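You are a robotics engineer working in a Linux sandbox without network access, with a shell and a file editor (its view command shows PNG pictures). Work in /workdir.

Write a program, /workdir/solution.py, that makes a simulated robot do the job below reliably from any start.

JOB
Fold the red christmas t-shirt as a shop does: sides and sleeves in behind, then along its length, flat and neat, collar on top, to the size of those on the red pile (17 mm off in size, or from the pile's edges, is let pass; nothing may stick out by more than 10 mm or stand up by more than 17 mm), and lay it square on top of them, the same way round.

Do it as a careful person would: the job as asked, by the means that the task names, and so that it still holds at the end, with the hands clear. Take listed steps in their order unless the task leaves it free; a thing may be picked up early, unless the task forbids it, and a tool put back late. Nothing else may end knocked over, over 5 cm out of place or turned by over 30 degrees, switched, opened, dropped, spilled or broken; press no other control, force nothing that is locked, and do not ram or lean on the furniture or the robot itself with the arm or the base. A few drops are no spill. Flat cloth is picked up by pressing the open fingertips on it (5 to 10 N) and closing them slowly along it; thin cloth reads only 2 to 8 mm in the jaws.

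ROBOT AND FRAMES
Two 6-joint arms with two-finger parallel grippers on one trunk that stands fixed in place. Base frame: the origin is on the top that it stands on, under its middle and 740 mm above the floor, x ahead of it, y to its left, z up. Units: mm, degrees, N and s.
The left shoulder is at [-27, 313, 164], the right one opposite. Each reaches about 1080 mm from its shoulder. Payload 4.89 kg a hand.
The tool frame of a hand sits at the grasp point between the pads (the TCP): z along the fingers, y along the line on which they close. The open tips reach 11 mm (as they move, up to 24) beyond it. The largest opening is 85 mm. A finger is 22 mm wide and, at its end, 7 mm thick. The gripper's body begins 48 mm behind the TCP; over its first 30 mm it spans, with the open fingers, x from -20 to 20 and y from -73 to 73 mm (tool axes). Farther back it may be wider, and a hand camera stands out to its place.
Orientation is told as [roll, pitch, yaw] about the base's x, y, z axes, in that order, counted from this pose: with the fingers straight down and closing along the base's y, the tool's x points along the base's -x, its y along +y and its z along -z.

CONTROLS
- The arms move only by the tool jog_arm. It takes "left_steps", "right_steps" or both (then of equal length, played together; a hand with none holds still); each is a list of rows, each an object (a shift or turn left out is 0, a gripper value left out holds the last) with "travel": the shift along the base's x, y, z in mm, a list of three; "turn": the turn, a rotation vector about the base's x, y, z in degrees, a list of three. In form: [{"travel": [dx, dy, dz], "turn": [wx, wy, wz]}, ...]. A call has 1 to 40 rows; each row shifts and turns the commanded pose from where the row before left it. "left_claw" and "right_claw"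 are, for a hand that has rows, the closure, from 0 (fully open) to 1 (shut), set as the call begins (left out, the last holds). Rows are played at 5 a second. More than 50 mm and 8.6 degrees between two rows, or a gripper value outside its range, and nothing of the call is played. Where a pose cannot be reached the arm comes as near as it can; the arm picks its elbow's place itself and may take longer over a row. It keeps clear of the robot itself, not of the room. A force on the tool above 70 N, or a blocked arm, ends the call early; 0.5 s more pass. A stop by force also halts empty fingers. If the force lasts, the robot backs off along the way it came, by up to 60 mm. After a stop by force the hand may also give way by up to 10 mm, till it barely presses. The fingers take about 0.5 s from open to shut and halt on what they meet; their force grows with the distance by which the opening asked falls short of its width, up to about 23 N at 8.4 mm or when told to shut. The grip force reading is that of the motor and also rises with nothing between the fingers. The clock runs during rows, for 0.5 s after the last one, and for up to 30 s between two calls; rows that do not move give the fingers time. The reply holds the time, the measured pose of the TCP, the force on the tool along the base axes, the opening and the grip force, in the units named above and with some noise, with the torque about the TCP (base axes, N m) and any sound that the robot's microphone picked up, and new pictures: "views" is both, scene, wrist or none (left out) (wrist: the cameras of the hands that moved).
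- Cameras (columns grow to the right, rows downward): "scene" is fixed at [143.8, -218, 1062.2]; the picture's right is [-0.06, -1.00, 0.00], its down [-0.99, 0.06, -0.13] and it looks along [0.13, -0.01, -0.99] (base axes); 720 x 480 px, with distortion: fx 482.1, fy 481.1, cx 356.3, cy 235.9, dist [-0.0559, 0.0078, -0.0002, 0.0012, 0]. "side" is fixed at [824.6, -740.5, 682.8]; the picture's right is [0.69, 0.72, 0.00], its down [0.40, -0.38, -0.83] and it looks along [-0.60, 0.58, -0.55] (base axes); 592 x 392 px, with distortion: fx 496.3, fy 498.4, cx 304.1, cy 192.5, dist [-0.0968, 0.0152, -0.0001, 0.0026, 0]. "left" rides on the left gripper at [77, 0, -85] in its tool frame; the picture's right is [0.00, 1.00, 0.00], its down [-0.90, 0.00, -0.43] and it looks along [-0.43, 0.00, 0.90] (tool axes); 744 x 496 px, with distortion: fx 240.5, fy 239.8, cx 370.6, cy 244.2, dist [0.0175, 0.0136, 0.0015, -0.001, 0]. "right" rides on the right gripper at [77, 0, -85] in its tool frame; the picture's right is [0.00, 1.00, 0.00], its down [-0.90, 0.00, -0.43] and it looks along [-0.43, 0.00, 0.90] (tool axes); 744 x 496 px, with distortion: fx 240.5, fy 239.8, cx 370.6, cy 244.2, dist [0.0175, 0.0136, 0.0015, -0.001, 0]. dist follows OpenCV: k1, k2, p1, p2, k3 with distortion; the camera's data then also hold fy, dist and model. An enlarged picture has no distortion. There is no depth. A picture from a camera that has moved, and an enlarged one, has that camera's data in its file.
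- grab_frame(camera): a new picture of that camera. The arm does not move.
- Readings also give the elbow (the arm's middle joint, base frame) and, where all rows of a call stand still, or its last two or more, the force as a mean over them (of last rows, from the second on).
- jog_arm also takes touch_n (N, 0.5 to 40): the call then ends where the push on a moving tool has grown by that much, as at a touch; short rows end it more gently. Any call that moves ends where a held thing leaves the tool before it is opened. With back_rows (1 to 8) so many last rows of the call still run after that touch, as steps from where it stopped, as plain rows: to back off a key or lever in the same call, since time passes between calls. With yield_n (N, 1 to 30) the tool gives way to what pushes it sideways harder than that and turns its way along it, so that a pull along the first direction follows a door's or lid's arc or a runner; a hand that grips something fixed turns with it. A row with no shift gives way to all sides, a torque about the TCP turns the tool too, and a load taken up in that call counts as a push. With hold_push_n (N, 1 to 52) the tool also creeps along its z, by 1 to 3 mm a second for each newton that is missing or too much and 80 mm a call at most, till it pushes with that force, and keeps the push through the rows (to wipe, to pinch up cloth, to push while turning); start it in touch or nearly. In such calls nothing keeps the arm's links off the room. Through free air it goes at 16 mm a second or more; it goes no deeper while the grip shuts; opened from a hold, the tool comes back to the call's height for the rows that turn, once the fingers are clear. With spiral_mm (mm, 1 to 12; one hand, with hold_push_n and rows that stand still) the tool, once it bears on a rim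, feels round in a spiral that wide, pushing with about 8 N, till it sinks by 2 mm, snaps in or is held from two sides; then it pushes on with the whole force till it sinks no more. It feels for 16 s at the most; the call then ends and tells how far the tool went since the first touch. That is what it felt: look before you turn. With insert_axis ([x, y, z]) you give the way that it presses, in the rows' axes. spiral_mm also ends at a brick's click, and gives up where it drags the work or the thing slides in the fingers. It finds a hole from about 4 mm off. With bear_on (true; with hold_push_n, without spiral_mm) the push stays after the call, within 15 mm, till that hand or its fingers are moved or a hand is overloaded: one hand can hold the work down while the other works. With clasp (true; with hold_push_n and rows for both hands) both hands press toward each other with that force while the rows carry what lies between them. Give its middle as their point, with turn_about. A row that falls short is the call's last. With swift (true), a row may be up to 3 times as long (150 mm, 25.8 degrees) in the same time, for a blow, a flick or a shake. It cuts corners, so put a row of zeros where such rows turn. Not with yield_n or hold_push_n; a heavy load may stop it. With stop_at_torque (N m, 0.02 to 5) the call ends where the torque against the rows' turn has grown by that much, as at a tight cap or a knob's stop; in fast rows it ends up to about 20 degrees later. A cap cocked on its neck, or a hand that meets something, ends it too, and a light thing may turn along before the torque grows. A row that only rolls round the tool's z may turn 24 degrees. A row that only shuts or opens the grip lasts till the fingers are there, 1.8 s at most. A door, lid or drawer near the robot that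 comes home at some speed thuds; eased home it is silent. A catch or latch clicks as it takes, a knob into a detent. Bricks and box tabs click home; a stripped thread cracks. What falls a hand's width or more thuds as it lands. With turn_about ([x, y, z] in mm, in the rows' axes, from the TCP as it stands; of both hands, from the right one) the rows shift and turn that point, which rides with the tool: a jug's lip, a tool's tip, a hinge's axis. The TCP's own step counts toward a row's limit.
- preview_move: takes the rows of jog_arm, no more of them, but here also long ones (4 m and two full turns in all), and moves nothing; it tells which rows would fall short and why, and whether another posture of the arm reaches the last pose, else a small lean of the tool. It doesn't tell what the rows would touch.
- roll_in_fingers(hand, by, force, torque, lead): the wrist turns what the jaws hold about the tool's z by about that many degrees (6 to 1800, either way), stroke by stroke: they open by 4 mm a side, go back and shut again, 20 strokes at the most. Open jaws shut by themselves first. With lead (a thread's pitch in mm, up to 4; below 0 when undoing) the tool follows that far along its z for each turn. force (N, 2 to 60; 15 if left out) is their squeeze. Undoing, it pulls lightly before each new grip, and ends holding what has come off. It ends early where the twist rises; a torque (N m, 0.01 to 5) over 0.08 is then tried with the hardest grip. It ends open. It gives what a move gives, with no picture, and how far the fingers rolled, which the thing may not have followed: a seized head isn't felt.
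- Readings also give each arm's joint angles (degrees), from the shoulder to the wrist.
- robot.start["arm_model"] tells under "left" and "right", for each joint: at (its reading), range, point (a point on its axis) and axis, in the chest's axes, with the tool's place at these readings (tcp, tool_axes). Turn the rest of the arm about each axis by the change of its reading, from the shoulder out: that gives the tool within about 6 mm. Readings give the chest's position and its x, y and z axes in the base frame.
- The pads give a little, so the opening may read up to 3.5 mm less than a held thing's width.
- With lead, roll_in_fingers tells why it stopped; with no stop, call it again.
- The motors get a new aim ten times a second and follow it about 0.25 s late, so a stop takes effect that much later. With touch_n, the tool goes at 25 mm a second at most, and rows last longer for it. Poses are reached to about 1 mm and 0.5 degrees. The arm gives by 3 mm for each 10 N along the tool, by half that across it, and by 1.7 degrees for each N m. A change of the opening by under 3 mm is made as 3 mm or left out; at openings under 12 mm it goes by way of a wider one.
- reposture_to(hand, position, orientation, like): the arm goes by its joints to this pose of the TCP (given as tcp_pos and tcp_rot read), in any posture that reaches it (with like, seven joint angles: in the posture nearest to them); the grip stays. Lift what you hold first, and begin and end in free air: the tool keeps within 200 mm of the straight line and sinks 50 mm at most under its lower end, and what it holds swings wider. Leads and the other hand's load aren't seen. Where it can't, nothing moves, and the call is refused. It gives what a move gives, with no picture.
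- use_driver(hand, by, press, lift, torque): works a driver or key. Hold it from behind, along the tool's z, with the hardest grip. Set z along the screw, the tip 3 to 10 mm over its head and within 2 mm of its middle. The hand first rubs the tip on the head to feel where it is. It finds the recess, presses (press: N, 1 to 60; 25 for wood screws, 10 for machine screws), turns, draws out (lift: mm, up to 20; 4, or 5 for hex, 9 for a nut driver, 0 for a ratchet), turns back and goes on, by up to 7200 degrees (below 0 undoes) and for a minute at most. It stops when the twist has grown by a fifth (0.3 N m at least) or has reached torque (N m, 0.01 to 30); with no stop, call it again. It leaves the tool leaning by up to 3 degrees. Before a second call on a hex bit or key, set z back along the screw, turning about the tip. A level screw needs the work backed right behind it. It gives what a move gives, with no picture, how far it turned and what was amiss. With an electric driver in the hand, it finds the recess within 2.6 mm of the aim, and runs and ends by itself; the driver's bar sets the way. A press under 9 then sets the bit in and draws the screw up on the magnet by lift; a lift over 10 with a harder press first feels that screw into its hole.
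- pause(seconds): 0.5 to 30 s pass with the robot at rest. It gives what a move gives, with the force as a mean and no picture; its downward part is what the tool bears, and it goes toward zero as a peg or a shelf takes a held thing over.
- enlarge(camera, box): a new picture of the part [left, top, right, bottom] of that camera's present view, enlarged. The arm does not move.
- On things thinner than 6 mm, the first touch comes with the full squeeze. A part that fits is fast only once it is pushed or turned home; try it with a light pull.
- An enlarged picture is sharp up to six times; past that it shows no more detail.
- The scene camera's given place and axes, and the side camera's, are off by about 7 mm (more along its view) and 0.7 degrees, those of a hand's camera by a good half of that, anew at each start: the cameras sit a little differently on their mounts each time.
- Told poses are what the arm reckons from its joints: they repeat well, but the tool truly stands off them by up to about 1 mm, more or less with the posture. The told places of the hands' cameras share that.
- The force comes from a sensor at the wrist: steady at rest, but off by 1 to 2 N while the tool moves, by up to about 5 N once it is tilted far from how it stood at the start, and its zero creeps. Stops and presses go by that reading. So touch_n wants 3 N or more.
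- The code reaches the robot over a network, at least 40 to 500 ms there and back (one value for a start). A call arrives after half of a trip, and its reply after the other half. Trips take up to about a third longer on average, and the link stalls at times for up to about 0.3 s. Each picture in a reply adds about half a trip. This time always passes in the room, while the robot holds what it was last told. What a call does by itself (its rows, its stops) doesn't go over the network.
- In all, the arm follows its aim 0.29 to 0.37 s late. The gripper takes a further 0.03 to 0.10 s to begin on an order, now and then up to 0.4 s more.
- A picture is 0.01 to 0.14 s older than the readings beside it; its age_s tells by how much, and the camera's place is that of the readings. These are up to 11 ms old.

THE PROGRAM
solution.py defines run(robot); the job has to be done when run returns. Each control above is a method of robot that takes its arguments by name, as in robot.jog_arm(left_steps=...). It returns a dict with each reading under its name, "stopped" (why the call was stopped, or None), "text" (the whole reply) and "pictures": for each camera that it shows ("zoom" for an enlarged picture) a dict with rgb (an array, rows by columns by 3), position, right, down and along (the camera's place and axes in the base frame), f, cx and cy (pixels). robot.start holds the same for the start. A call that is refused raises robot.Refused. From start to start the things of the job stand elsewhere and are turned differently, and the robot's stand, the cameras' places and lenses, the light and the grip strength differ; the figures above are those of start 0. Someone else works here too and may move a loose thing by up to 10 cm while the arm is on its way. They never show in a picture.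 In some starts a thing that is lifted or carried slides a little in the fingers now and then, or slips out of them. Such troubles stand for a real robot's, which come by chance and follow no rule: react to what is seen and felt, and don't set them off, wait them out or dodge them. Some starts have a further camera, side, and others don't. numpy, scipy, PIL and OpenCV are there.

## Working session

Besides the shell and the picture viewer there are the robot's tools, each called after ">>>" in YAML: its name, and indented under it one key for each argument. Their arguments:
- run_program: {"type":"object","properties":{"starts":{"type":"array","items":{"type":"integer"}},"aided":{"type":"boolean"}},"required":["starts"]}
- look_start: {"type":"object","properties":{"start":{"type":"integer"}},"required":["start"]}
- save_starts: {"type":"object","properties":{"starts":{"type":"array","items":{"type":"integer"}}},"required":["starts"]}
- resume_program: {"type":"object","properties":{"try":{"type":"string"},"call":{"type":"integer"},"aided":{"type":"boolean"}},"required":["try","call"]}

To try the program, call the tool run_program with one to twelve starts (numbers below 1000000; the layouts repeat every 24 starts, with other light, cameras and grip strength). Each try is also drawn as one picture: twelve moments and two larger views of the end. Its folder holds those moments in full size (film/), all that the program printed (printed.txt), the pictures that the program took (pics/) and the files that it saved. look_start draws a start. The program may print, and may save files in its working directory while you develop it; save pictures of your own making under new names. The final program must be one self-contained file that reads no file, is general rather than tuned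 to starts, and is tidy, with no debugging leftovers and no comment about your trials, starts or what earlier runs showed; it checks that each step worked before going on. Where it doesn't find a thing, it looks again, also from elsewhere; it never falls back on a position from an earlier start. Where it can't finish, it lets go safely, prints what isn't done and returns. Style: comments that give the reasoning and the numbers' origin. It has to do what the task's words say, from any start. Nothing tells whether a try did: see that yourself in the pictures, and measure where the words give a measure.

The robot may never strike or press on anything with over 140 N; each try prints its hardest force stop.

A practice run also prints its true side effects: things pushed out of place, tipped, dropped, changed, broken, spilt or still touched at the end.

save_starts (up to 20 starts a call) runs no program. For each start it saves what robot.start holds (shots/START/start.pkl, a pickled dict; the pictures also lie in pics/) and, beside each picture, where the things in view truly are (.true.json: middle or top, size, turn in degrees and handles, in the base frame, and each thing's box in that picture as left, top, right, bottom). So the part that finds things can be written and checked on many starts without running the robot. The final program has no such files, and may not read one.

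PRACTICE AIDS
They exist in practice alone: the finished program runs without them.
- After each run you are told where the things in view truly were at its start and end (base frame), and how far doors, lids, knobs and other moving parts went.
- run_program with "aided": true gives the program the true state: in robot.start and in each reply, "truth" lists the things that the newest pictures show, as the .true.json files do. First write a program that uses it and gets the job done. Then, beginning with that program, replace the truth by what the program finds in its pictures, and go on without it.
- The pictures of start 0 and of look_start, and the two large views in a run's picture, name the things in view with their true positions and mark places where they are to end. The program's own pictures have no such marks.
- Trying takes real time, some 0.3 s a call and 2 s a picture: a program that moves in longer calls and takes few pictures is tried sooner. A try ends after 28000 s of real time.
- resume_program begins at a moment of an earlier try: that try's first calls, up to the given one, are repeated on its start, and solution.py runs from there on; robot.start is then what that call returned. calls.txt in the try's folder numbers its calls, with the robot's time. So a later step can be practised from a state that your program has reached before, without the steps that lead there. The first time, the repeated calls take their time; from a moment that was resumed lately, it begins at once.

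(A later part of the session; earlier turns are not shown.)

```bash
cd /workdir; cat src/f_spread.py src/h_job.py
```

```text
# ---------------------------------------------------------------------------
# Spreading the shirt: flat, face down, its hem towards the pile's side
# ---------------------------------------------------------------------------

SIDES = np.array([[-1, 1], [1, 1]])


def both(places, z, yaws, lean=(0, 0), give=HOLDING):
    """Waypoints for two hands."""
    return np.array([at(place, height, yaw, lean, give)
                     for place, height, yaw in zip(places, np.broadcast_to(z, 2), np.broadcast_to(yaws, 2))])


def spanning(middle, direction, span):
    """Two places `span` apart, the second in that direction (degrees) from the first."""
    return middle + np.outer((-0.5, 0.5), span * heading(direction))


def closing(direction):
    """The yaw at which the jaws close along a direction."""
    return angle(direction) + 90


class Spreader:
    """A heap is opened in steps. Held up by a tip, its lowest point is another
    corner; laid out between those two, it shows further corners; and laid out
    by the corners of its hem, it comes to lie flat."""

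    def __init__(self, table):
        self.table, self.arms = table, table.arms
        self.layout, self.tries = self.find_layout(), 0
        self.forget()

    def forget(self):
        # For each end just let go: where it lies, and where it would lie if taut.
        # Between the ends and the robot the cloth is bunched up, till `flat_from`.
        self.ends, self.flat_from = [], -np.inf

    def spread(self, place):
        """Gives the sight of the shirt as it lies ready for folding."""
        table, last, failures = self.table, None, 0
        self.forget()
        for _ in range(P["lays"]):
            if self.arms.reply["time_s"] > P["tmax"]: raise Done  # DEV
            sight = table.shirt(place)
            sight.fit((self.flat_from, table.end), sight.guesses())
            on_table = sight.frame(*PATTERN.T)[:, 0] < table.end - 12
            trunk = on_table & ((PATTERN[:, 1] < 220) | (np.abs(PATTERN[:, 0]) < 105))
            flat = self.flat_from < 0 and sight.agreement(on_table) > 0.55
            log("ready?", sight.agreement(trunk), sight.agreement(on_table), sight.frame.origin, float(angle(sight.frame.axis)), sight.print_shows(sight.frame))  # DEV
            if flat and sight.agreement(trunk) > 0.7 and self.lies_right(sight):
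                return sight
            hem = self.flat_hem(sight) if flat else sight.hem()
            sleeves, tips = self.sleeves(sight), self.tips(sight)
            log("spread", sight.agreement(slice(None)), flat, hem is not None, [c is not None for c in sleeves])  # DEV
            self.forget()
            try:
                if hem is not None and failures < 3:
                    last, place = "hem", self.lay_by_hem(sight, hem, flat, 4 * failures)
                elif all(sleeves) and last != "sleeves" and not failures:
                    # What one lay by the sleeves did not open, a second one won't.
                    last, place = "sleeves", self.lay_by_sleeves(sleeves)
                else:
                    last, place = "tail", self.lay_by_tail(tips)
                failures = 0
            except Trouble as why:
                print("Trying again:", why)
                log("TROUBLE", why, traceback.extract_tb(why.__traceback__)[1:][-4:])  # DEV
                failures, place = failures + 1, sight.middle if isinstance(why, Missed) else table.resting_place()
                self.arms.set_down(place)
        raise Trouble("the shirt does not come to lie flat")

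    def lies_right(self, sight):
        frame = sight.frame
        return (not sight.print_shows(frame) and frame.axis[1] * self.table.side > 0.9
                and length(frame.origin - self.layout.origin) < 70)

    @staticmethod
    def flat_hem(sight):
        """The hem's corners; one that hangs over the table's edge is taken from the pattern."""
        tips = [sight.farthest(sight.frame(*unit(local - (0, 200))) - sight.frame.origin, sight.frame(*local), 50)
                for local in SIDES * HEM_CORNER]
        return np.array([tip[0] if tip else sight.frame(*local) for tip, local in zip(tips, SIDES * HEM_CORNER)])

    def sleeves(self, sight):
        """The sleeves' tips. One counts if it lies flat, or if a hand has just let it go."""
        tips = [None, None]
        for k, local in enumerate(SIDES * SLEEVE_TIP if sight.agreement(slice(None)) > 0.22 else ()):
            place = sight.frame(*local)
            if place[0] > self.flat_from:
                tips[k] = sight.corner(local)
            for end, taut in self.ends if tips[k] is None else ():
                if abs(taut[1] - place[1]) < 60 and -50 < taut[0] - place[0] < 180:
                    tips[k] = sight.farthest(unit(end - sight.middle), end, 60)
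        if any(tips) and not all(tips) and self.ends:
            # Laid out along a diagonal, one sleeve lies farthest from the robot,
            # and the other at the end that is farther from it.
            apex = sight.farthest(np.array([1.0, 0]), sight.middle, 400)
            end = max((end for end, _ in self.ends), key=lambda end: length(end - apex[0]))
            tips = [apex, sight.farthest(unit(end - sight.middle), end, 60)]
        return [tip if tip and self.table.pile.distance(tip[0] + 12 * tip[1]) > 32 else None for tip in tips]

    def tips(self, sight):
        """Tips to hang the shirt from, the most promising first."""
        tips = [tip for tip in sight.tips() if self.table.can_pinch(tip[0] + 12 * tip[1])]
        if self.flat_from > 0:
            # What hung lowest between the hands is a corner that neither held.
            apex = sight.farthest(np.array([1.0, 0]), sight.middle, 400)
            flat = [sight.corner(local) for local in SIDES * HEM_CORNER if sight.frame(*local)[0] > self.flat_from]
            return [tip for tip in flat + [apex] if tip and self.table.can_pinch(tip[0] + 12 * tip[1])][:1] + tips

        # From the collar both hem corners hang equally low and would be caught
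        # together; of a heap's two ends, the blunter is less likely the collar.
        def bluntness(tip):
            return (filled(sight.outline) & (length(MAP - tip[0]) < 45)).sum()

        tips = sorted(tips[:2], key=bluntness, reverse=True) + tips[2:4]
        self.tries += 1     # after a try that led nowhere, another tip comes first
        return [tips[k] for k in np.roll(np.arange(len(tips)), 1 - self.tries)]

    def lay_by_tail(self, tips):
        """Hang the shirt from one tip, trail it over the table, and take its tail too."""
        table, arms = self.table, self.arms
        holder, outwards = int(table.side < 0), table.place(0, 1)
        x, out = min(380, table.end - 100, table.wall - 180), table.border + 120
        for tip, inward in tips:
            with contextlib.suppress(Trouble):
                choice = arms.choose([[at(tip + 12 * inward, z, closing(inward), give=give)]
                                      for z, give in ((0, PINCHING), (130, ALOFT))], 40, [(holder,)])
                log("tip", tip, inward)  # DEV
                arms.pinch(choice, -inward, 2)
                break
        else:
            raise Trouble("no tip of the shirt is in reach")
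        yaw = 90 if arms.poses[holder, 3] > 0 else -90
        # The shirt's longest diagonal is 525 mm. The tail is dragged a little,
        # so that corners which hang at different lengths come apart.
        arms.move({holder: [arms.here(holder, (0, 0, 130), ALOFT)] + [
            at(table.place(x, out + far), z, yaw, give=ALOFT)
            for far, z in ((0, 540), (20, 490), (120, 400), (250, 320), (380, 260))]})
        for bite in (7, 13, 18):
            arms.check_hold()
            tail = table.sight(table.look(table.place(x - 30, out + 40), 280, 1 - holder))
            if tail: snap("tail", tail.view, 3, table.place(x, out + 100), 200)  # DEV
            # Nearer to the holding hand the cloth is in the air.
            tail = tail and tail.farthest(-outwards, table.place(x, out + 30), 200)
            if not tail or not table.can_pinch(tail[0] + bite * tail[1]):
                raise Trouble("the shirt's tail is not to be seen")
            tip, inward = tail
            log("tail", tip, inward)  # DEV
            with contextlib.suppress(Missed):
                arms.pinch(arms.choose([[at(tip + bite * inward, 0, closing(inward), give=PINCHING)]], 32, [(1 - holder,)]), -inward)
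                break
        else:
            raise Trouble("the shirt's tail can't be caught")
        span = length(arms.poses[0, :3] - arms.poses[1, :3]) - 15
        places = spanning(self.hanging_place(), -90, span)
        yaws = np.floor(arms.poses[:, 3] / 180) * 180 + 90
        arms.follow([[arms.here(h, (0, 0, 100 * (h != holder)), ALOFT) for h in (0, 1)],
                     both(places, 380, yaws, give=ALOFT)])
        # Only a diagonal is this long; the other sleeve then hangs 312 mm below it.
        span = arms.stretch(540)
        return self.lay_towards_robot(span, 312 if span > 480 else 270)

    def lay_by_sleeves(self, sleeves):
        tips, inward = (np.array(v) for v in zip(*sleeves))
        grasps = tips + 12 * inward
        grasps[:, 0] = np.minimum(grasps[:, 0], self.table.end - 22)
        middle, direction, span = grasps.mean(0), angle(grasps[1] - grasps[0]), length(grasps[1] - grasps[0]) - 30
        turn = (-direction) % 180 - 90
        yaws = closing(inward)
        last_yaws = np.floor((yaws + turn) / 180) * 180 + 90
        way = [both(grasps, 0, yaws, give=PINCHING), both(spanning(middle, direction, span), 150, yaws, give=ALOFT)]
        way += [both(spanning(middle + t * (self.hanging_place() - middle), direction + t * turn, span),
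                     380, yaws + t * (last_yaws - yaws), give=ALOFT) for t in (0.5, 1)]
        choice = self.arms.choose(way, 36, [(0, 1) if grasps[0, 1] > grasps[1, 1] else (1, 0)])
        self.arms.pinch(choice, -inward)
        self.arms.follow(choice.way[1:])
        return self.lay_towards_robot(self.arms.stretch(540), SLEEVE_TIP[1] + 8)

    def hanging_place(self):
        return self.table.place(min(400, self.table.wall - 130), self.table.border + 215)

    def lay_towards_robot(self, span, depth):
        """Draw the shirt, which hangs `depth` below the hands, over the table
        so that its lower edge lies flat."""
        table, arms = self.table, self.arms
        out, yaws, span = table.border + 215, arms.poses[:, 3], span - 12
        far, last_span = min(table.end - 48, table.wall - 110, 510), min(span - 50, 300)
        # The outer hand has to keep 205 mm from the base of its arm.
        beside = max(BASES[0, 1] - (out + last_span / 2), 0)
        near = max(BASES[0, 0] + np.sqrt(max(205 ** 2 - beside ** 2, 0)), 185) + 15
        # Trailing cloth sags so that each mm of height costs about 0.68 mm of
        # its length. The hands stop pulling where its edge has come to `far`.
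        last_z = np.clip((depth - (far - near)) / 0.68, 45, 260)
        way = [both(spanning(table.place(x, out), -90, apart), z, yaws, give=ALOFT)
               for x, z, apart in ((far + 30, 370, span), (far + 30, 310, span),
                                   ((far + near) / 2, (310 + last_z) / 2, span - 10),
                                   (near, last_z, min(span - 30, 380)), (near - 15, 22, last_span))]
        arms.follow(way)
        self.ends = list(zip(way[-1][:, :2], spanning(table.place(near - 15, out), -90, span + 40)))
        self.flat_from = near + 10
        log("laid", float(near), float(far), float(last_z))  # DEV
        arms.release(gap=25)
        return table.place((far + near) / 2 - 30, out)

    def find_layout(self):
        """Where the shirt shall lie: its hem beside the pile, and both the hem's corners in reach."""
        table = self.table
        x = min(table.end - 178, table.wall - 280, 330)
        # The collar has to touch down at x = 320 or more to pass the nearest arm's base.
        collar = max(min(x + 80, table.reach - 165), x + 45, P["collarx"])
        layout = Frame(table.place(x, max(table.border + 32, -110)), table.place(collar - x, 455))
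        log("layouts", layout.origin, layout.axis)  # DEV
        return layout

    def lay_by_hem(self, sight, hem, flat, deeper):
        """Hang the shirt from its hem and draw it over the table, face down if that can be told."""
        table, arms, gap, bite = self.table, self.arms, P["hgap"], P["hbite"] + deeper
        frame = sight.frame if flat else Frame(hem.mean(0), across(hem[1] - hem[0]))
        grasps = hem + bite * frame.axis + np.outer((13, -13), frame.right)
        grasps[:, 0] = np.minimum(grasps[:, 0], table.end - 20)
        grasps += np.outer(np.clip(34 - table.pile.distance(grasps), 0, 25), 1.3 * frame.axis)
        if not table.can_pinch(grasps):
            raise Trouble("the hem lies too near the pile")
        held = bite + gap / 2
        middle, direction = grasps.mean(0), angle(grasps[1] - grasps[0])
        span = min(length(grasps[1] - grasps[0]), 2 * HEM_CORNER[0] - 26)
        goal, axis = self.layout.origin, self.layout.axis
        # The collar touches down 470 mm from the hem's place and is then drawn a little.
        top, yaw = goal + 490 * axis, closing(frame.axis)
        lifted = middle + 100 * frame.axis

        def rising(turn):
            return [both(grasps, 0, yaw, give=PINCHING),
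                    both(spanning(middle + 50 * frame.axis, direction, span - 20), 150, yaw, give=ALOFT)] + [
                both(spanning(lifted + t * (top - lifted), direction + share * turn, span - 20), z, yaw + share * turn, give=ALOFT)
                for t, share, z in ((0.1, 0.25, 400), (0.3, 0.6, 450), (0.65, 0.9, 450))]

        def laying(direction, span, yaws):
            # The hem's edge ends `held` beyond the fingertips.
            return [both(spanning(goal + (held + far) * axis, direction, span), z, yaws, -lean * axis, give)
                    for far, z, lean, give in ((465, 440, 25, ALOFT), (465, 395, 25, ALOFT), (340, 340, 25, ALOFT),
                                               (170, 190, 20, ALOFT), (50, 50, 12, ALOFT), (0, 8, 7, HOLDING))]

        # Drawn with its trunk trailing as it now lies, the shirt keeps its upper
        # face up; after half a turn more it shows the other. Till it lies flat
        # the print may be covered, and a much easier way is then preferred.
        keep = wrap(angle(axis) - angle(frame.axis))
        worth = (1000 if flat else 10) * (1 if sight.print_shows(frame) else -1)
        choices = []
        for turn, bonus in ((keep, -worth), (keep - 180, worth), (keep + 180, worth)):
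            # The arm on the working side ends at the nearer corner, or the arms would cross.
            order = (0, 1) if (heading(direction + turn)[0] > 0) == (table.side > 0) else (1, 0)
            try:
                if abs(turn) < (215 if flat else 150):
                    choice = arms.choose(rising(turn) + laying(direction + turn, span, yaw + turn), gap, [order])
                    choices.append((choice.cost - bonus, turn, choice))
            except Trouble:
                continue
        if not choices:
            raise Trouble("the hem is out of reach")
        _, turn, choice = min(choices, key=lambda c: c[0])
        log("hem", float(keep), float(turn), worth, choice.hands, goal, axis)  # DEV

        def spanned(way, span):
            way = way.copy()
            way[..., :2] = way[..., :2].mean(1, keepdims=True) + unit(way[..., :2] - way[:, ::-1, :2]) * span / 2
            return way

        arms.pinch(choice, -frame.axis)
        arms.follow([*choice.way[1:5], *spanned(choice.way[5:6], span - 20)])
        span = arms.stretch(2 * HEM_CORNER[0]) - 8
        arms.follow(spanned(choice.way[6:], span), step=35)
        # The leading finger's corner is 22 mm from the hand's middle, and must not touch the pile.
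        strokes = np.arange(0, held + 21, 5.0)
        free = table.pile.distance(arms.poses[arms.holding, None, :2] - np.outer(strokes, axis)) > 32
        log("wipes", np.max(strokes * free.cumprod(1), axis=1))  # DEV
        arms.release(np.outer(np.max(strokes * free.cumprod(1), axis=1), -axis), 25)
        return goal + 210 * axis
# ---------------------------------------------------------------------------
# The job
# ---------------------------------------------------------------------------

def job(table, spreader, place):
    sight = spreader.spread(place)
    if P["stop"] == "flat": raise Done  # DEV
    folder, stacker = Folder(table, sight), Stacker(table)
    frame = persist(folder.fold_length, folder.fold_sides())
    table.measure_pile()
    persist(stacker.lay, frame)
    box, excess = stacker.inspect()
    if P["relay"] and excess.max() < 25:
        frame = Frame(box(0, -stacker.size[1] / 2), box.axis)
        persist(stacker.carry, frame, table.top, 1)
        stacker.inspect()


def run(robot):
    arms = Arms(robot)
    table = Table(arms)
    save_table(table)  # DEV
    spreader = Spreader(table)
    place = table.place(260, 110)
    for _ in range(P["attempts"]):
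        try:
            job(table, spreader, place)
            return
        except Trouble as why:
            print("Trouble:", why)
            log("TROUBLE", why, traceback.extract_tb(why.__traceback__)[1:][-4:])  # DEV
            place = table.resting_place()
            arms.set_down(place)
```

```bash
cd /workdir; cat src/g_fold.py; cat t2.py; cat dry.sh; cat sheet.py
```

```text
# ---------------------------------------------------------------------------
# Folding
# ---------------------------------------------------------------------------

def edge(sight, frame, side, rows):
    """How far from the frame's middle line the outline runs on one side (+1 or -1), at some w."""
    u, w = frame.local(sight.outline).T
    return np.array([np.max(side * u[np.abs(w - row) < 4], initial=0) for row in rows])


def fold_in(sight, frame, side, rows, expected):
    """How far from the frame's middle line a fold shows between two rows. A
    sleeve may lie across it, so the inner part of the outline counts."""
    if sight is None:
        return expected
    u, w = frame.local(sight.outline).T
    fold = (sight.seen & (side * sight.normals @ frame.right > 0.85) & (np.abs(side * u - expected) < 30)
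            & (w > rows[0]) & (w < rows[1]))
    log("   fold_in", side, int(fold.sum()), side * u[fold][::2])  # DEV
    return np.percentile(side * u[fold], 35) if fold.sum() > 3 else expected


def ends(sight, frame, columns):
    """The least and the greatest w of the outline, at some u."""
    u, w = frame.local(sight.outline).T
    crossings = [w[np.abs(u - column) < 6] for column in columns]
    if min(map(len, crossings)) < 2:
        raise Trouble("the shirt has an odd shape")
    return np.array([(some.min(), some.max()) for some in crossings]).T


def straight(rows, values):
    """The straight line through most of the values, as a function of w."""
    slope, offset = stats.theilslopes(values, rows, method="joint")[:2]
    return lambda w: offset + slope * np.asarray(w, float)


def pulled(frame, side, rows, pulls):
    """The frame after its middle line was drawn to one side by `pulls` at two rows."""
    first, second = frame(side * pulls, rows)
    axis = unit(second - first)
    return Frame(first - rows[0] * axis, axis)


# A side is held at the hem's corner and at the shoulder seam, a little beyond
# the trunk's width: the sleeve then hangs down outside and comes to lie on the flap.
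SIDE_HOLDS = np.array([[HEM_CORNER[0] - 11, 10.0], [P["hu"], 361.0 - 0.55 * (P["hu"] - 178)]])
SIDE_ROWS, SIDE_GAP = SIDE_HOLDS[:, 1], 30.0


def elbow_room(table, frame):
    """How well a hand reaches the near shoulder of a shirt that lies there. It has to
    lean by 23 degrees at 160 mm from its base, and by more straight ahead of it."""
    seam = frame(*(SIDE_HOLDS[1] * (-np.sign(frame.right[0]), 1)))
    return length(seam - table.place(*BASES[0, :2])) - 0.3 * max(abs(seam[1]) - 360, 0)


def slide(arms, frame, u, rows, pulls):
    """Press the shut fingers on two places and draw the cloth to its right
    by `pulls`. Gives the frame in which it then lies."""
    goal = pulled(frame, 1, rows, pulls)
    yaw, turn = closing(frame.axis), wrap(angle(goal.axis) - angle(frame.axis))
    log("slide", pulls, np.array(u, float))  # DEV
    choice = arms.choose([both(frame(u, rows), 0, yaw, give=PINCHING),
                          both(goal(u, rows), 0, yaw + turn, give=PINCHING)], 0)
    arms.press(choice, 1)
    last = choice.way[-1].copy()
    last[:, 2] = arms.poses[:, 2] + [lowest(pose, 0) for pose in last] - [lowest(pose, 0) for pose in arms.poses]
    arms.move({h: [last[h]] for h in (0, 1)}, step=16)
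    arms.shift({0: (0, 0, 50), 1: (0, 0, 50)})
    return goal


def persist(step, *args):
    """Repeat a step, each time with a deeper bite, while the fingers miss the cloth."""
    for deeper in (0, 4, 8):
        try:
            return step(*args, deeper)
        except Missed as why:
            print("Trying again:", why)
            log("TROUBLE", why, traceback.extract_tb(why.__traceback__)[1:][-4:])  # DEV
    raise Trouble("the cloth can't be caught")


class Folder:
    """Folds the shirt that lies face down. The table is too narrow for both
    its sides to be in reach at once, so it is slid to and fro."""

    def __init__(self, table, sight):
        self.table, self.arms, self.sight, self.frame = table, table.arms, sight, sight.frame
        self.far = int(np.sign(sight.frame.right[0]))

    def fold_sides(self):
        """The far side comes first: hanging over the table's edge, it would
        draw the shirt after it. Gives the frame of the strip that is left."""
        width, rows = self.table.pile.size[0] + P["width"], np.arange(30, 390, 8.0)
        self.slide_in()
        persist(self.fold_side, self.far, np.full(2, width / 2), None)
        self.slide_out()
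        self.look_again(-self.far)
        first = straight(rows, edge(self.sight, self.frame, self.far, rows))(SIDE_ROWS)
        log("first", first)  # DEV
        if np.abs(first - width / 2).max() > 28:
            raise Trouble("the first fold lies too far from its line")
        persist(self.fold_side, -self.far, width - first, first)
        return self.frame

    def look_again(self, side):
        """Find the shirt near where it is expected, by one half of its trunk."""
        expected = self.frame
        self.sight = sight = self.table.shirt(expected(side * 30, 215), 340, name="half")
        sight.fit((-np.inf, self.table.end), [expected])
        if sight.agreement((PATTERN[:, 0] * side > -60) & (PATTERN[:, 1] < 220)) < 0.3:
            raise Trouble("the shirt has shifted")
        self.frame = sight.frame
        log("half", sight.frame.local(expected.origin), float(wrap(angle(sight.frame.axis) - angle(expected.axis))), edge(sight, sight.frame, -side, np.arange(10, 400, 32)))  # DEV

    def slide_in(self):
        """Draw the flat shirt towards the robot, if its far side is out of reach."""
        rows = np.array([60.0, 350.0])
        beyond = self.frame(self.far * SIDE_HOLDS[:, 0], SIDE_ROWS)[:, 0] - self.table.reach
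        if beyond.max() > 8:
            pulls = np.interp(rows, SIDE_ROWS, np.maximum(beyond + 8, 0))
            self.frame = slide(self.arms, self.frame, -self.far * P["inu"], rows, -self.far * pulls)
            self.look_again(self.far)

    def slide_out(self):
        """Draw the half-folded shirt away from the robot, till its near side is in reach."""
        table, frame, rows = self.table, self.frame, np.array([60.0, 350.0])
        if elbow_room(table, frame) > 175:
            return
        # The fold may overhang the table's edge by 30 mm at the collar, but not at the hem.
        most = np.minimum(table.end - np.array([100, 62]), table.wall - 140)
        for x in np.arange(most[1] - 100, most[1] + 1, 10):
            pulls = np.maximum(np.minimum((x - 30, x), most) - frame(0, rows)[:, 0], 0)
            if elbow_room(table, pulled(frame, self.far, rows, pulls)) > 190:
                break
        u = np.minimum(table.reach - frame(0, rows)[:, 0] - pulls, 60)
        self.frame = slide(self.arms, frame, self.far * u, rows, self.far * pulls)

    def fold_side(self, side, lines, opposite, deeper):
        """Turn one side over, so that the fold's outside comes to u = lines;
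        `opposite` is where the other side's fold runs, if there is one."""
        if deeper:
            self.look_again(side)
        arms, sight, frame = self.arms, self.sight, self.frame
        u = np.array([np.median(edge(sight, frame, side, row + np.array([-6, 2, 10]))) for row in SIDE_ROWS]) - 11
        u = np.minimum(u - (deeper, 0), (np.inf, SIDE_HOLDS[1, 0]))
        u -= np.maximum(frame(side * u, SIDE_ROWS)[:, 0] - (self.table.end - 20), 0)
        # Closing drags the cloth outwards by most of the inner finger's way.
        goal = pulled(frame, side, SIDE_ROWS, np.array([11.0, 8.0]))

        def choice_at(twist):
            # The jaws at the seam are twisted from across the shirt towards the seam's own line.
            jaws, rows = heading(np.array([0.0, -twist])), SIDE_ROWS - (0, deeper + twist / 9)
            held_u, held_w = (np.c_[u, rows] - SIDE_GAP / 2 * jaws).T
            yaw, line = closing(frame(side * jaws[:, 0], jaws[:, 1]) - frame.origin), lines + P["short"]
            flap = held_u - line
            way = [both(frame(side * u, rows), 0, yaw, give=PINCHING), both(frame(side * (u + 4), held_w), 14, yaw)]
            # The flap rolls over in a low arc, drawn 6 mm longer to keep it smooth.
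            way += [both(goal(side * (line + out * flap), held_w + (0, 6)), z + up * np.minimum(0.8 * flap, 75), yaw)
                    for out, z, up in ((1, 14, 0), (0.5, 10, 0.7), (-0.1, 10, 1), (-0.7, 14, 0.5), (-1, P["trimz"], 0))]
            return arms.choose(way, SIDE_GAP)

        # A hand can lean only across its jaws' line, so near its base it needs that twist.
        choices = []
        for twist in (0, 25, 45, 60):
            with contextlib.suppress(Trouble):
                choices.append((choice_at(twist), twist))
                if choices[-1][0].cost < 4:
                    break
        if not choices:
            raise Trouble("a side of the shirt is out of reach")
        choice, twist = min(choices, key=lambda found: found[0].cost + found[1] / 15)
        log("side", side, twist, np.array(lines), u, goal.origin, float(angle(goal.axis)), choice.way[0, :, :6])  # DEV
        arms.pinch(choice, side * frame.right)
        arms.follow(choice.way[1:], step=25, rest=1)
        # The flap has stopped short. Each hand's camera shows how far the fold
        # has still to roll; the hand goes twice as far.
        shifts = {}
        for k, hand in enumerate(choice.hands):
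            near = self.table.sight(self.table.view(hand), 8.0, goal(0, SIDE_ROWS[k]))
            rows = ((12, 90), (330, 405))[k]
            ahead = fold_in(near, goal, side, rows, lines[k] + P["short"]) - lines[k]
            other = 0 if opposite is None else fold_in(near, goal, -side, rows, opposite[k]) - opposite[k]
            log("trim", k, float(ahead), float(other))  # DEV
            if near: snap("trim", near.view, 8.0, goal(0, SIDE_ROWS[k]), 170, dots=[(p, (0, 255, 0)) for p in near.outline[near.seen]])  # DEV
            travel = np.clip(2 * (ahead + other + P["trim"]), 0, 80)
            shifts[hand] = (*(-side * travel * goal.right), P["sidez"] - P["trimz"])
        arms.shift(shifts, step=14)
        arms.release(-P["swipe"] * side * goal.right, P["srel"], rise=P["swipe"])
        self.frame = goal

    def fold_length(self, frame, deeper):
        """Lay the hem on the shoulders. Gives the frame of the packet (at its
        fold, towards the collar) and the w at which the hem then lies."""
        table, arms, gap, bite = self.table, self.arms, 34, 12 + deeper
        sight = table.shirt(frame(0, 215), 300, 6.0, "strip")
        snap_sight(sight)  # DEV
        side_zoom(arms, "strip", frame(0, 290), 150)  # DEV
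        box = Box(sight.outline, frame.axis)
        frame, rows = Frame(box(0, -box.size[1] / 2), box.axis), np.arange(14, 390, 8.0)
        left, right = (edge(sight, frame, side, rows) for side in (-1, 1))
        log("strip", box.size, left[::4], right[::4], ends(sight, frame, (-78, 78)))  # DEV
        if P["stop"] == "strip": raise Done  # DEV
        if abs(box.size[0] - table.pile.size[0]) > P["loose"]:
            raise Trouble("the sides are not folded to the pile's width")
        # The strip may be a little bent; the collar's half gives the packet its line.
        hem_middle = frame(np.median((right - left)[:5]) / 2, 0)
        frame = pulled(frame, 1, rows[[0, -1]], straight(rows[22:], (right - left)[22:] / 2)(rows[[0, -1]]))
        columns = np.array([-68.0, 68.0])
        grasps = frame.local(hem_middle)[0] + columns
        held = ends(sight, frame, grasps)[0] + bite + gap / 2
        shoulders, model = ends(sight, frame, (-75, 75))[1].mean(), frame.local(sight.outline)
        # The hem's edge unrolls 29 mm beyond the fingers. It has to end 9 to 26 mm
        # short of the shoulders, for a pinch there to catch both halves; within
        # that, the fold goes where the packet gets the pile's length.
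        landing = 2 * (model[:, 1].max() - table.pile.size[1] - P["longer"]) - held.mean()
        landing = np.clip(landing, shoulders - P["lfar"], shoulders - P["lnear"])
        line = (held.mean() + landing) / 2
        flap = line - held
        # Drawn towards the pile's side, the collar comes away from the arm's base.
        # The first 25 mm of that only take up slack.
        pull = min(table.side * frame(0, shoulders)[1] - 235, table.side * frame(0, line)[1] - table.border - 55)
        pull = max(pull + 25, gap / 2 + 8)
        low, yaw = table.top + 25 if pull > 40 else 25, closing(frame.axis)

        def arc(goal, points):
            return [both(goal(1.03 * columns, line + out * flap), z, yaw) for out, z in points]

        goal, descent = Frame(frame(0, -pull), frame.axis), ((0.8, 65), (1, 20))
        choice = arms.choose([both(frame(grasps, held - gap / 2), 0, yaw, give=PINCHING),
                              both(frame(grasps, held - gap / 2 + 4), low, yaw)]
                             + arc(goal, ((-1 + 0.002 * low, low), (-0.4, 115), (0.3, 115), *descent)), gap)
        arms.pinch(choice, -frame.axis, 2)
        arms.follow(choice.way[1:-2], step=30, rest=1)
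        # Half way over, the hand camera shows where the pull has left the collar.
        collar = table.sight(table.view(int(table.side < 0)), 6.0, goal(0, 370))
        last = choice.way[-2:].copy()
        if collar:
            part = model[:, 1] > shoulders - 90
            found = collar.settle(model, goal, part)
            share = (collar.compare(model, found)[2][part] < 6).mean()
            snap("arc", collar.view, 6.0, goal(0, 300), 200, [goal(*model.T)], [(p, (0, 255, 0)) for p in found(*model[part].T)])  # DEV
            log("arc", pull, landing, shoulders, share, goal.local(found(0, 400)), float(wrap(angle(found.axis) - angle(goal.axis))))  # DEV
            if share > 0.4:
                last[..., :2], goal = found(*np.moveaxis(goal.local(last[..., :2]), -1, 0)), found
        arms.follow(last, step=30)
        arms.release(P["lwipe"] * goal.axis)
        return Frame(goal(0, line), goal.axis)


class Stacker:
    """Lays the folded packet on the pile."""

    def __init__(self, table):
        self.table, self.arms = table, table.arms
        self.size = self.corners = None

    def measure(self, frame):
        """The packet's frame, at its fold and towards its collar."""
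        table = self.table
        sight = table.shirt(frame(0, 115), 250, 14.0, "packet")
        snap_sight(sight)  # DEV
        side_zoom(self.arms, "packet", frame(0, 115), 150)  # DEV
        box = Box(sight.outline, frame.axis)
        frame, self.size = Frame(box(0, -box.size[1] / 2), box.axis), box.size
        if np.abs(box.size - table.pile.size).max() > P["loose"]:
            raise Trouble("the packet is not of the pile's size")
        self.corners = ends(sight, frame, self.columns())[1]
        log("packet", box.size, self.corners, *(edge(sight, frame, s, np.arange(10, 200, 32)) for s in (-1, 1)))  # DEV
        return frame

    def lay(self, frame, deeper):
        """Turn the packet over on to the pile, from where both its corners are in easy reach."""
        table, frame, rows = self.table, self.measure(frame), np.array([45.0, 175.0])
        far = np.sign(frame.right[0])
        beyond = frame(far * self.columns()[1], self.size[1])[0] - min(table.reach + 4, table.wall - 110)
        if beyond > 0:
            frame = self.measure(slide(self.arms, frame, -40 * far, rows, np.full(2, -far * (beyond + 10))))
        self.carry(frame, 0, -1, deeper)
        self.corners = self.corners[::-1]

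    def columns(self, inset=17):
        return np.array([-1, 1]) * (self.size[0] / 2 - inset)

    def way(self, frame, surface, face, inset, deeper):
        """The hands' way from a packet that lies face up (1) or down (-1), and their opening."""
        table, pile, columns = self.table, self.table.pile, self.columns(inset)
        # One finger stands just off the packet's end, the other well inside both its halves.
        gap = P["pgap"] + 2 * deeper
        held = self.corners + P["poff"] - gap
        hang, goal = held.mean(), Frame(pile(0, -self.size[1] / 2), pile.axis)
        turn, yaw = wrap(angle(face * pile.axis) - angle(frame.axis)), closing(frame.axis)
        direction, span = angle(np.diff(frame(columns, held), axis=0)[0]), np.ptp(columns)
        over, high = frame(0, 60), table.top + hang + 50
        way = [both(frame(columns, held + gap / 2), surface, yaw, give=PINCHING)]
        way += [both(frame(columns, w), z, yaw, give=give) for w, z, give in (
            (held + gap / 2 - 20, surface + 60, HOLDING), (held - 65, surface + 175, ALOFT), (held - hang + 60, high, ALOFT))]
        way += [both(spanning((over + goal(0, -10)) / 2, direction + turn / 2, span), high, yaw + turn / 2, give=ALOFT)]
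        way += [both(goal(face * 1.03 * columns, held - hang + w), table.top + z, yaw + turn, give=ALOFT if z > 80 else HOLDING)
                for w, z in ((-P["drag"], hang + 45), (-P["drag"], hang - 5), (0.25 * hang, 0.8 * hang),
                             (0.7 * hang, 0.42 * hang), (hang + P["over"], P["endz"]))]
        return way, gap

    def plan(self, frame, surface, face, deeper):
        """A way that the robot's own check passes. Beside an arm's base there
        is little room, and the hands may have to hold nearer together."""
        arms = self.arms
        for inset, margin in ((17, 14), (17, 26), (30, 14), (30, 26), (30, 40)):
            way, gap = self.way(frame, surface, face, inset, deeper)
            choices = [c for behind in (False, True) for c in arms.choices(way, gap, None, True, margin, behind)]
            for choice in sorted(choices, key=lambda c: c.cost)[:3]:
                with contextlib.suppress(Trouble):
                    if arms.in_reach([*arms.approach(choice), *choice.way[1:, :, :6]]):
                        log("carry", inset, margin, choice.cost, choice.way[0, :, :6], choice.way[6, :, :6], choice.way[9, :, :6])  # DEV
                        return choice
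        raise Trouble("there is no free way to the pile")

    def carry(self, frame, surface, face, deeper):
        """Take the packet by its corners at the collar, through all its layers,
        so that it hangs closed; then lay it face up on the pile, fold first."""
        arms, choice = self.arms, self.plan(frame, surface, face, deeper)
        # Both halves together read 6.5 mm or more, and 5.5 as they hang; one half reads under 4.5.
        arms.pinch(choice, frame.axis, 4, P["pleast"])
        arms.play(choice.way[1:4, :, :6], step=35, rest=2)
        wrists(arms, "lift")  # DEV
        arms.check_hold(P["hleast"])
        arms.play(choice.way[4:6, :, :6], step=35, rest=2)
        arms.check_hold(P["hleast"])
        arms.play(choice.way[6:, :, :6], step=25)
        arms.release(P["pwipe"] * self.table.pile.axis, P["prel"])

    def inspect(self):
        table, pile = self.table, self.table.pile
        view, z = table.look(pile.origin + (10, 0), 300), table.top + 12
        outline = max(outlines(view.red(z), 3000), key=lambda loop: depth_in(loop, pile.origin))
        local = pile.local(outline)
        excess = np.r_[-local.min(0), local.max(0)] - np.tile(pile.size / 2, 2)
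        trees = [pile.local(tree) - pile.local(table.tree) for tree in view.trees(table.top + 22)]
        log("inspect", excess, np.array(trees))  # DEV
        snap("final", view, table.top + 14, pile.origin, 160, [pile.corners(4)])  # DEV
        log_truth(table)  # DEV
        side_zoom(table.arms, "final", (*table.pile.origin, 50), 150)  # DEV
        return Box(outline, pile.axis), excess
"""dry run: kinematic robot, painted scene, scripted cloth"""
import sys,os,json,numpy as np
from fake import Fake
k=int(sys.argv[1]); os.makedirs(f'/tmp/f_start{k}',exist_ok=True); src=open('solution.py').read(); os.chdir(f'/tmp/f_start{k}'); open('log.txt','w'); os.system('rm -f s*.png')
exec(src); P['attempts']=1; P['pleast']=P['hleast']=1; exec(open('/workdir/dbg.py').read())
for a in sys.argv[2:]: P[a.split('=')[0]]=float(a.split('=')[1])
PILES={3:(154,201,117),10:(119,-204,-63),12:(277,292,75),15:(131,-200,-81),17:(106,-210,-87),22:(126,-223,-105),0:(128,219,116),1:(194,184,114),2:(264,175,86),4:(217,195,62),5:(209,-223,-64),6:(308,364,91),7:(218,152,65),8:(145,-207,-95),9:(134,-227,-90),11:(197,-207,-83),13:(176,-175,-72),14:(251,-272,-74),16:(267,-276,-99),18:(81,-209,-75),19:(297,217,88),20:(264,-224,-70),21:(282,212,102),23:(264,-119,-109)}
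try: PILES.update({int(a):b for a,b in json.load(open('/workdir/piles.json')).items()})
except Exception: pass
FA=LAY in (0,1,2,3,4,6,7,12,19,21); END={3:454,12:453,22:658,4:408,13:553,9:606,10:606,15:602,17:605,18:606}.get(LAY,450 if FA else 657)
px,py,pa=PILES[LAY]; PF=Frame((px,py),heading(pa+90.))
R=Fake(LAY); R.start['pictures'].pop('side',None); t=json.load(open(f'/workdir/shots/{LAY}/pics/000_scene.true.json'))['things']; t=[q for q in t if 'christmas' in q['name']]
c=np.array(t[0]['centre'][:2]) if t else np.array([230,-130*np.sign(py)]); CL=[c+heading(np.arange(0,360,30.)+LAY*40)*np.array([130,80,90,95,85,80,120,80,90,95,85,80])[:,None]]
def grab(camera):
    if camera=='scene': return {}
    p=dict(R.start['pictures'][camera]); T=Rotation.from_euler('xyz',R.st[camera+'_tcp_rot'],degrees=True).as_matrix()*[-1,1,-1]
    p.update(position=np.array(R.st[camera+'_tcp_pos'])+T@[77,0,-85],right=T@[0,1,0],down=T@unit([-.9,0,-.43]),along=T@unit([-.43,0,.9]))
    im=np.full((496,744,3),200,np.uint8); v=View(p)
    def poly(q,z,col):
        q=resampled(np.array(q,float)); cv2.fillPoly(im,[np.int32(np.stack(v.pixels(q,z),-1)*8)],col,cv2.LINE_AA,3)
    poly([(END,-500),(END+400,-500),(END+400,500),(END,500)],0,(150,160,190) if FA else (240,240,240))
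    for q in CL: poly(q,3,(160,40,50))
    poly(PF(*(FOLDED/2*[[-1,-1],[1,-1],[1,1],[-1,1]]).T),42,(160,40,50)); ring=heading(np.arange(0,360,10.))
    poly(PF(0,-55)+67*ring,42,(220,215,200)); poly(PF(0,-55)+25*ring,42,(40,130,70)); p['rgb']=im
    return dict(R.st,pictures={camera:p})
R.grab_frame=grab
def hook(cls,name,before=None,after=None):
    f=getattr(cls,name)
    def g(s,*a,**k):
        if before: before(s,*a)
        r=f(s,*a,**k)
        if after: after(s,r,*a)
        return r
    setattr(cls,name,g)
def tail(s,choice,*a):
    if not s.holding and len(choice.hands)==1:
        sg=-np.sign(py); b=(sg*PF(*(FOLDED/2*[[-1,-1],[1,-1],[1,1],[-1,1]]).T)[:,1]).max(); x=min(380,END-(100 if FA else 188))
        CL[:]=[np.array([(x,sg*(b+165)),(x+40,sg*(b+230)),(x+40,sg*(b+380)),(x-40,sg*(b+380)),(x-40,sg*(b+230))])]
hook(Arms,'pinch',tail)
def laid(s,r,*a):
    f=Frame((min(END-35,s.table.wall-110,460),r[1]),(-1,0)); CL[:]=[f(*np.array([(160,0),(162,240),(215,290),(-215,290),(-162,240),(-160,0)],float).T)]
hook(Spreader,'lay_towards_robot',after=laid)
S={}
def flat(s,r,*a):
    CL[:]=[s.layout(*PATTERN.T)]; S['lo'],S['hi']=-999,999
hook(Spreader,'lay_by_hem',after=flat)
def paint(f): CL[:]=[f(np.clip(PATTERN[:,0],S['lo'],S['hi']),PATTERN[:,1])]
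def folded(s,r,side,line,*a): S['hi' if side>0 else 'lo']=side*np.mean(line); paint(s.frame)
hook(Folder,'fold_side',after=folded); hook(Folder,'look_again',before=lambda s,f:paint(s.frame))
def packet(s,r,*a): CL[:]=[r(np.clip(PATTERN[:,0],-93,93),np.maximum(PATTERN[:,1]-208,0))]
def remeasure(s,f): packet(s,f)
hook(Stacker,'measure',before=remeasure)
hook(Folder,'fold_length',after=packet); hook(Stacker,'carry',after=lambda *a:CL.clear())
run(R); L=[l.strip() for l in open('log.txt') if not l.startswith(' ')]
print(k,'t',R.st['time_s'],L[-1].split()[-1],'cost',[round(float(l.split()[1])) for l in L if l.startswith('choice')],*[l[:110] if l.startswith('TROUBLE') else ' '.join(l.split()[:3 if l[1] in 'il' else 4]) for l in L if l.startswith(('TROUBLE','slide','side','carry'))])
if any(l.startswith('EXC') for l in L): print(open('log.txt').read()[-900:])
for k in "$@"; do echo $k; done | OMP_NUM_THREADS=1 xargs -P2 -I{} python3 t2.py {} 2>&1 | grep -E "^([0-9]+ t|EXC|Trou|  File|[A-Za-z]+Error)" | cut -c1-400
"""python3 sheet.py run out width cols start[:a-b]... -> one row of snaps per start"""
import sys,glob,cv2,numpy as np
from mont import mont
run,out,w,cols=sys.argv[1],sys.argv[2],int(sys.argv[3]),int(sys.argv[4]); pat=sys.argv[5].split(','); ims=[];L=[]
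for k in sys.argv[6:]:
    fs=[f for f in sorted(glob.glob(f'runs/{run}_start{k}/s[0-9]*.png')) if any(p in f.split('/')[-1] for p in pat)]
    for f in fs:
        im=cv2.imread(f); h=max(im.shape[:2]); ims.append(np.pad(im,((0,h-im.shape[0]),(0,h-im.shape[1]),(0,0)))); L.append(f"{k} {f.split('/')[-1][1:-4]}")
mont(ims,out,cols,w,L)
```

```bash
cd /workdir; ls runs | sed 's/_start.*//' | uniq -c | tail -12; for k in 2 5 8 16 14 19 20; do echo "== $k"; grep -E "^(side|trim|first|strip|arc|packet|inspect|TRUTH|real)" runs/024_start$k/log.txt | sed -E 's/^(side [^]]*\] [^]]*\]).*/\1/' | cut -c1-250; done
```

```text
     12 013
     12 014
      1 015
      1 016
      1 017
      1 018
     12 019
     12 020
     12 021
     12 022
     12 023
     12 024
== 2
side -1 0 [91.7, 91.7] [147.9, 195]
trim 0 3.1 0.0
trim 1 1.85 0.0
first [97.1, 95.4]
side 1 45 [86.3, 88] [152.3, 193.5]
trim 0 -9.6 -4.0
trim 1 -14.4 0.0
strip [180.9, 445.6] [82, 85, 86, 87, 88, 88, 89, 90, 89, 89, 89, 85] [90, 90, 89, 89, 88, 88, 87, 86, 87, 88, 89, 90] [[0, 3], [416, 438]]
arc 165.6 391.1 429.1 0.67 [-5.6, 430] -0.53
packet [182.3, 230.3] [206.6, 222.4] [87, 89, 91, 91, 90, 88] [89, 90, 88, 86, 88, 89]
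packet [182.9, 230.1] [207, 223.4] [83, 85, 88, 90, 91, 89] [88, 89, 90, 90, 90, 90]
inspect [-1.9, -1.5, 30.7, 26.3] [[11.7, 8.9]]
TRUTH corners [[-65, -82], [118, -60], [65, 130], [-90, 100]] thick 44.0 neck [-14, 114.3] pile err [-0.5, -2.8] 0.42
real 1546.0 24.0
== 5
side 1 25 [92.8, 92.8] [144.1, 177]
trim 0 7.2 0.0
trim 1 11.4 0.0
first [91.7, 86.5]
side -1 45 [93.9, 99.2] [148.1, 178]
trim 0 8.4 2.0
trim 1 8.7 0.0
strip [214.2, 434.7] [96, 96, 96, 98, 99, 99, 100, 101, 100, 101, 103, 105] [91, 92, 93, 93, 94, 94, 94, 93, 93, 97, 101, 105] [[1, 0], [421, 423]]
arc 140.7 383.4 422.8 0.85 [5.1, 421.8] -2.8
packet [222, 221.7] [197.8, 203.3] [87, 93, 97, 103, 106, 111] [100, 100, 100, 104, 108, 109]
inspect [20.2, -2.5, 27.3, 1.5] [[8.1, 4.5]]
TRUTH corners [[-86, -100], [100, -95], [107, 78], [-90, 97]] thick 41.0 neck [-10, 81.2] pile err [-4.6, -2.1] -2.2
real 1794.5 25.5
== 8
side 1 25 [92.8, 92.8] [146.6, 195]
trim 0 4.7 0.0
trim 1 3.0 0.0
first [102.6, 93.8]
side -1 25 [82.9, 91.7] [146.4, 195]
trim 0 9.3 19.2
trim 1 -0.65 12.4
strip [184.8, 442.4] [88, 90, 90, 90, 91, 92, 92, 91, 88, 89, 90, 91] [92, 92, 92, 91, 90, 89, 89, 88, 86, 88, 91, 92] [[2, 1], [423, 428]]
arc 119.0 388.1 426.1 0.78 [5.7, 426.7] -1.61
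packet [189.8, 230] [211.1, 218] [94, 92, 89, 91, 92, 93] [86, 92, 91, 93, 93, 94]
inspect [7.8, -2, 42.6, 14.9] [[37.2, 13.3]]
TRUTH corners [[-55, -98], [131, -56], [75, 133], [-100, 97]] thick 32.0 neck [-4.4, 96] pile err [-0.6, 2.8] -0.1
real 1627.2 22.8
== 16
side 1 0 [91.8, 91.8] [146.4, 156.6]
trim 0 10.0 0.0
trim 1 12.9 0.0
first [89.5, 95.6]
side -1 25 [94.1, 87.9] [151.4, 192.5]
trim 0 8.9 1.78
trim 1 9.5 13.1
strip [193.7, 426.6] [88, 85, 83, 80, 77, 77, 78, 81, 84, 88, 92, 95] [93, 95, 96, 97, 96, 96, 95, 95, 93, 93, 96, 97] [[3, -0], [413, 413]]
arc 92.4 364.9 414.3 0.89 [7, 428.2] 1.24
packet [194.9, 225.5] [216.2, 208.3] [97, 96, 92, 94, 96, 97] [88, 90, 91, 91, 95, 96]
packet [197.3, 223.8] [212.5, 193.7] [97, 96, 93, 94, 96, 96] [88, 90, 91, 91, 94, 98]
inspect [22.8, -15.9, 17.5, 26.7] [[-4.7, 34.7]]
TRUTH corners [[80, -71], [99, 108], [-85, 125], [-112, -54]] thick 41.0 neck [13.2, 115] pile err [-2.5, -8.7] 0.99
real 1762.8 28.7
== 14
side 1 0 [92.1, 92.1] [145.4, 178]
trim 0 17.2 0.0
trim 1 2.8 0.0
first [88, 98.2]
side -1 25 [96.2, 86] [149.8, 178]
trim 0 7.8 1.56
trim 1 5.2 12.1
strip [185, 441] [92, 92, 92, 92, 92, 91, 90, 89, 89, 90, 92, 92] [92, 91, 92, 92, 91, 90, 89, 87, 84, 81, 81, 80] [[-0, 9], [428, 418]]
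arc 89.7 387.8 425.8 0.6 [-13.2, 424.5] -0.61
packet [206.7, 217.8] [215.5, 201.3] [89, 94, 97, 99, 101, 102] [97, 97, 99, 101, 103, 102]
inspect [35, 53, 10, 1] []
TRUTH corners [[-87, -147], [27, -140], [93, 112], [-101, 88]] thick 42.0 neck [-112.1, 15.5] pile err [-1.58, 1.27] 0.11
real 1724.9 24.0
== 19
side -1 0 [92.3, 92.3] [138.5, 165.1]
trim 0 10.0 0.0
trim 1 8.7 0.0
first [94.6, 112.8]
side 1 25 [89.9, 71.8] [158.9, 178]
trim 0 2.1 4.6
trim 1 -5.7 0.0
strip [192.1, 451.1] [79, 83, 87, 88, 88, 87, 87, 85, 83, 94, 93, 96] [95, 95, 95, 96, 95, 93, 93, 94, 94, 94, 96, 96] [[16, -0], [418, 433]]
arc 107.8 391.2 429.2 0.72 [-5.5, 433.6] 2.3
packet [194.4, 240.8] [202.8, 223.1] [89, 88, 95, 96, 92, 90] [97, 94, 94, 94, 95, 97]
packet [205.9, 239.9] [196.8, 220.8] [81, 82, 92, 96, 103, 100] [103, 102, 102, 100, 101, 103]
packet [206.6, 239.2] [183.8, 208.2] [79, 83, 90, 95, 101, 90] [102, 102, 103, 102, 101, 98]
packet [200.6, 239.2] [181.2, 218.4] [73, 88, 90, 98, 99, 79] [98, 100, 100, 99, 100, 100]
inspect [23.1, 2.7, 19.9, -5.9] []
TRUTH corners [[-98, -61], [86, -98], [91, 76], [-94, 80]] thick 71.0 neck [-39.1, 29.7] pile err [-1.97, -1.14] 0.36
inspect [26.4, 1.3, 37.9, -4.6] [[-19.8, 18.4]]
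TRUTH corners [[-62, -102], [126, -57], [106, 95], [-122, 62]] thick 56.0 neck [-58.4, 67] pile err [-1.9, -2.1] 0.36
real 2007.2 35.9
== 20
side 1 0 [91.9, 91.9] [146.1, 178]
trim 0 7.9 0.0
trim 1 2.6 0.0
first [103.7, 93.7]
side -1 45 [80.2, 90.2] [149.2, 178]
trim 0 9.3 -7.9
trim 1 -15.7 0.0
strip [194.2, 434.6] [96, 97, 93, 88, 86, 82, 77, 74, 80, 84, 95, 92] [81, 87, 92, 95, 97, 97, 96, 95, 93, 92, 93, 94] [[11, 1], [423, 417]]
arc 135.5 384.2 422.2 0.96 [4.1, 428.4] 3.8
packet [196.4, 227.4] [182.3, 201.9] [83, 82, 86, 86, 96, 89] [95, 97, 98, 98, 97, 97]
packet [199, 226.6] [186, 202.7] [86, 86, 85, 88, 96, 85] [97, 98, 99, 99, 98, 95]
packet [198.6, 227.1] [174.8, 198.7] [79, 85, 84, 87, 95, 91] [94, 97, 99, 99, 98, 94]
inspect [23.4, 10.9, 14.4, 1] []
TRUTH corners [[-93, -66], [75, -110], [95, 57], [-89, 95]] thick 64.0 neck [-94.7, -29] pile err [-2.3, -1.3] -0.45
inspect [27.4, -26.1, 29.7, 40] [[-1, 22.8]]
TRUTH corners [[-94, -127], [88, -103], [119, 42], [-104, 59]] thick 56.0 neck [-98.6, -9] pile err [0.6, -41.2] 2.6
real 2063.7 44.0
```

```bash
cd /workdir; for d in runs/00[1-9]* runs/01[0-2]*; do t=$(grep -oE "^   [a-z_/]+ [0-9.]+" $d/log.txt 2>/dev/null | tail -1 | awk '{print $2}'); r=$(grep "^real" $d/log.txt 2>/dev/null); echo $d $t $r; done | awk 'NF>3' | awk '{split($1,a,"_"); c[a[1]]++; if(c[a[1]]<=1) print}' | head -12; nproc
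```

```text
runs/012_start0 66.4 real 495.2
2
```

```bash
cd /workdir; cp -r src src_024; cp solution.py solution_024.py; cat > solution.py <<'E'
import time
def run(robot):
    t=time.time(); robot.pause(seconds=12); print("real", round(t%10000,1), round(time.time()-t,1))
E
for k in 2 5 8 16 14 19 20; do grep -E "^   (pinch/press|carry/pinch)" runs/024_start$k/log.txt | tail -2 | cut -c1-170; done
```

```text
   pinch/press 281.8 | [422,-212,0,8,9,1] F[-2,0,6] 55.1/1 | [277,-249,1,8,5,1] F[-1,0,6] 54.7/1
   carry/pinch 284.0 | [422,-212,3,8,9,1] F[-1,-1,6] 6.8/18 | [277,-249,4,8,5,1] F[1,0,7] 6.5/17
   pinch/press 329.4 | [473,191,-1,-13,6,-1] F[-2,0,6] 54.8/1 | [289,229,-2,-13,-4,0] F[0,0,7] 54.8/2
   carry/pinch 331.6 | [473,191,2,-13,6,-1] F[0,-1,9] 6.8/10 | [289,229,1,-13,-4,0] F[1,-1,10] 8.0/8
   pinch/press 296.8 | [480,207,3,-10,8,-1] F[-2,0,8] 54.7/1 | [326,228,-1,-10,-8,1] F[1,0,6] 54.1/1
   carry/pinch 298.9 | [480,207,6,-10,8,-1] F[1,-1,8] 6.5/12 | [326,228,3,-10,-8,1] F[0,-1,7] 5.1/35
   pinch/press 320.5 | [490,187,-2,-8,8,-1] F[0,0,6] 62.4/1 | [331,229,-3,-8,-7,0] F[0,-1,6] 62.9/2
   carry/pinch 322.6 | [490,187,2,-8,8,-1] F[2,-1,11] 9.1/27 | [331,229,1,-8,-7,0] F[0,-2,8] 6.5/11
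   pinch/press 338.7 | [482,202,-2,-15,14,-2] F[-2,1,6] 54.7/1 | [319,260,1,-15,-8,0] F[-1,1,6] 54.7/1
   carry/pinch 341.2 | [482,202,0,-15,14,-2] F[-1,-1,12] 5.9/19 | [319,260,3,-15,-8,0] F[-1,0,7] 5.6/17
   pinch/press 390.8 | [270,298,40,88,2,-11] F[0,2,7] 71.6/2 | [227,132,36,88,0,0] F[1,0,9] 71.2/4
   carry/pinch 393.2 | [270,298,43,88,2,-11] F[3,1,10] 7.7/31 | [227,132,41,88,0,0] F[6,0,15] 6.0/8
   pinch/press 401.2 | [312,-126,38,-80,-1,3] F[-1,0,8] 71.6/3 | [318,-292,37,-80,0,6] F[-1,0,8] 70.8/3
   carry/pinch 403.5 | [312,-126,44,-80,-1,3] F[-3,1,12] 8.8/29 | [318,-292,42,-80,0,6] F[-4,-1,14] 6.0/16
```

>>> run_program:
  starts: [0]
  aided: true

```text
start 0: the program ran to its end; ended at 13 s after 1 calls; force stops 0; side effects: none; picture: runs/025_start0/film.png
truly, at the start (base frame, mm): red christmas t-shirt middle [228.0, -138.0, 26.0], its own corners (two of the hem, then the upper outer ends) [[211.0, -130.0, 1.0], [241.0, -189.0, 1.0], [260.0, -227.0, 5.0], [167.0, -60.0, 1.0]], the middle of its top edge [220.0, -252.0, 1.0], 24% lying open
truly, at the end (base frame, mm): red christmas t-shirt middle [228.0, -138.0, 26.0], its own corners (two of the hem, then the upper outer ends) [[211.0, -130.0, 1.0], [241.0, -189.0, 1.0], [260.0, -227.0, 5.0], [167.0, -60.0, 1.0]], the middle of its top edge [220.0, -252.0, 1.0], 24% lying open
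real 3195.3 8.4
```

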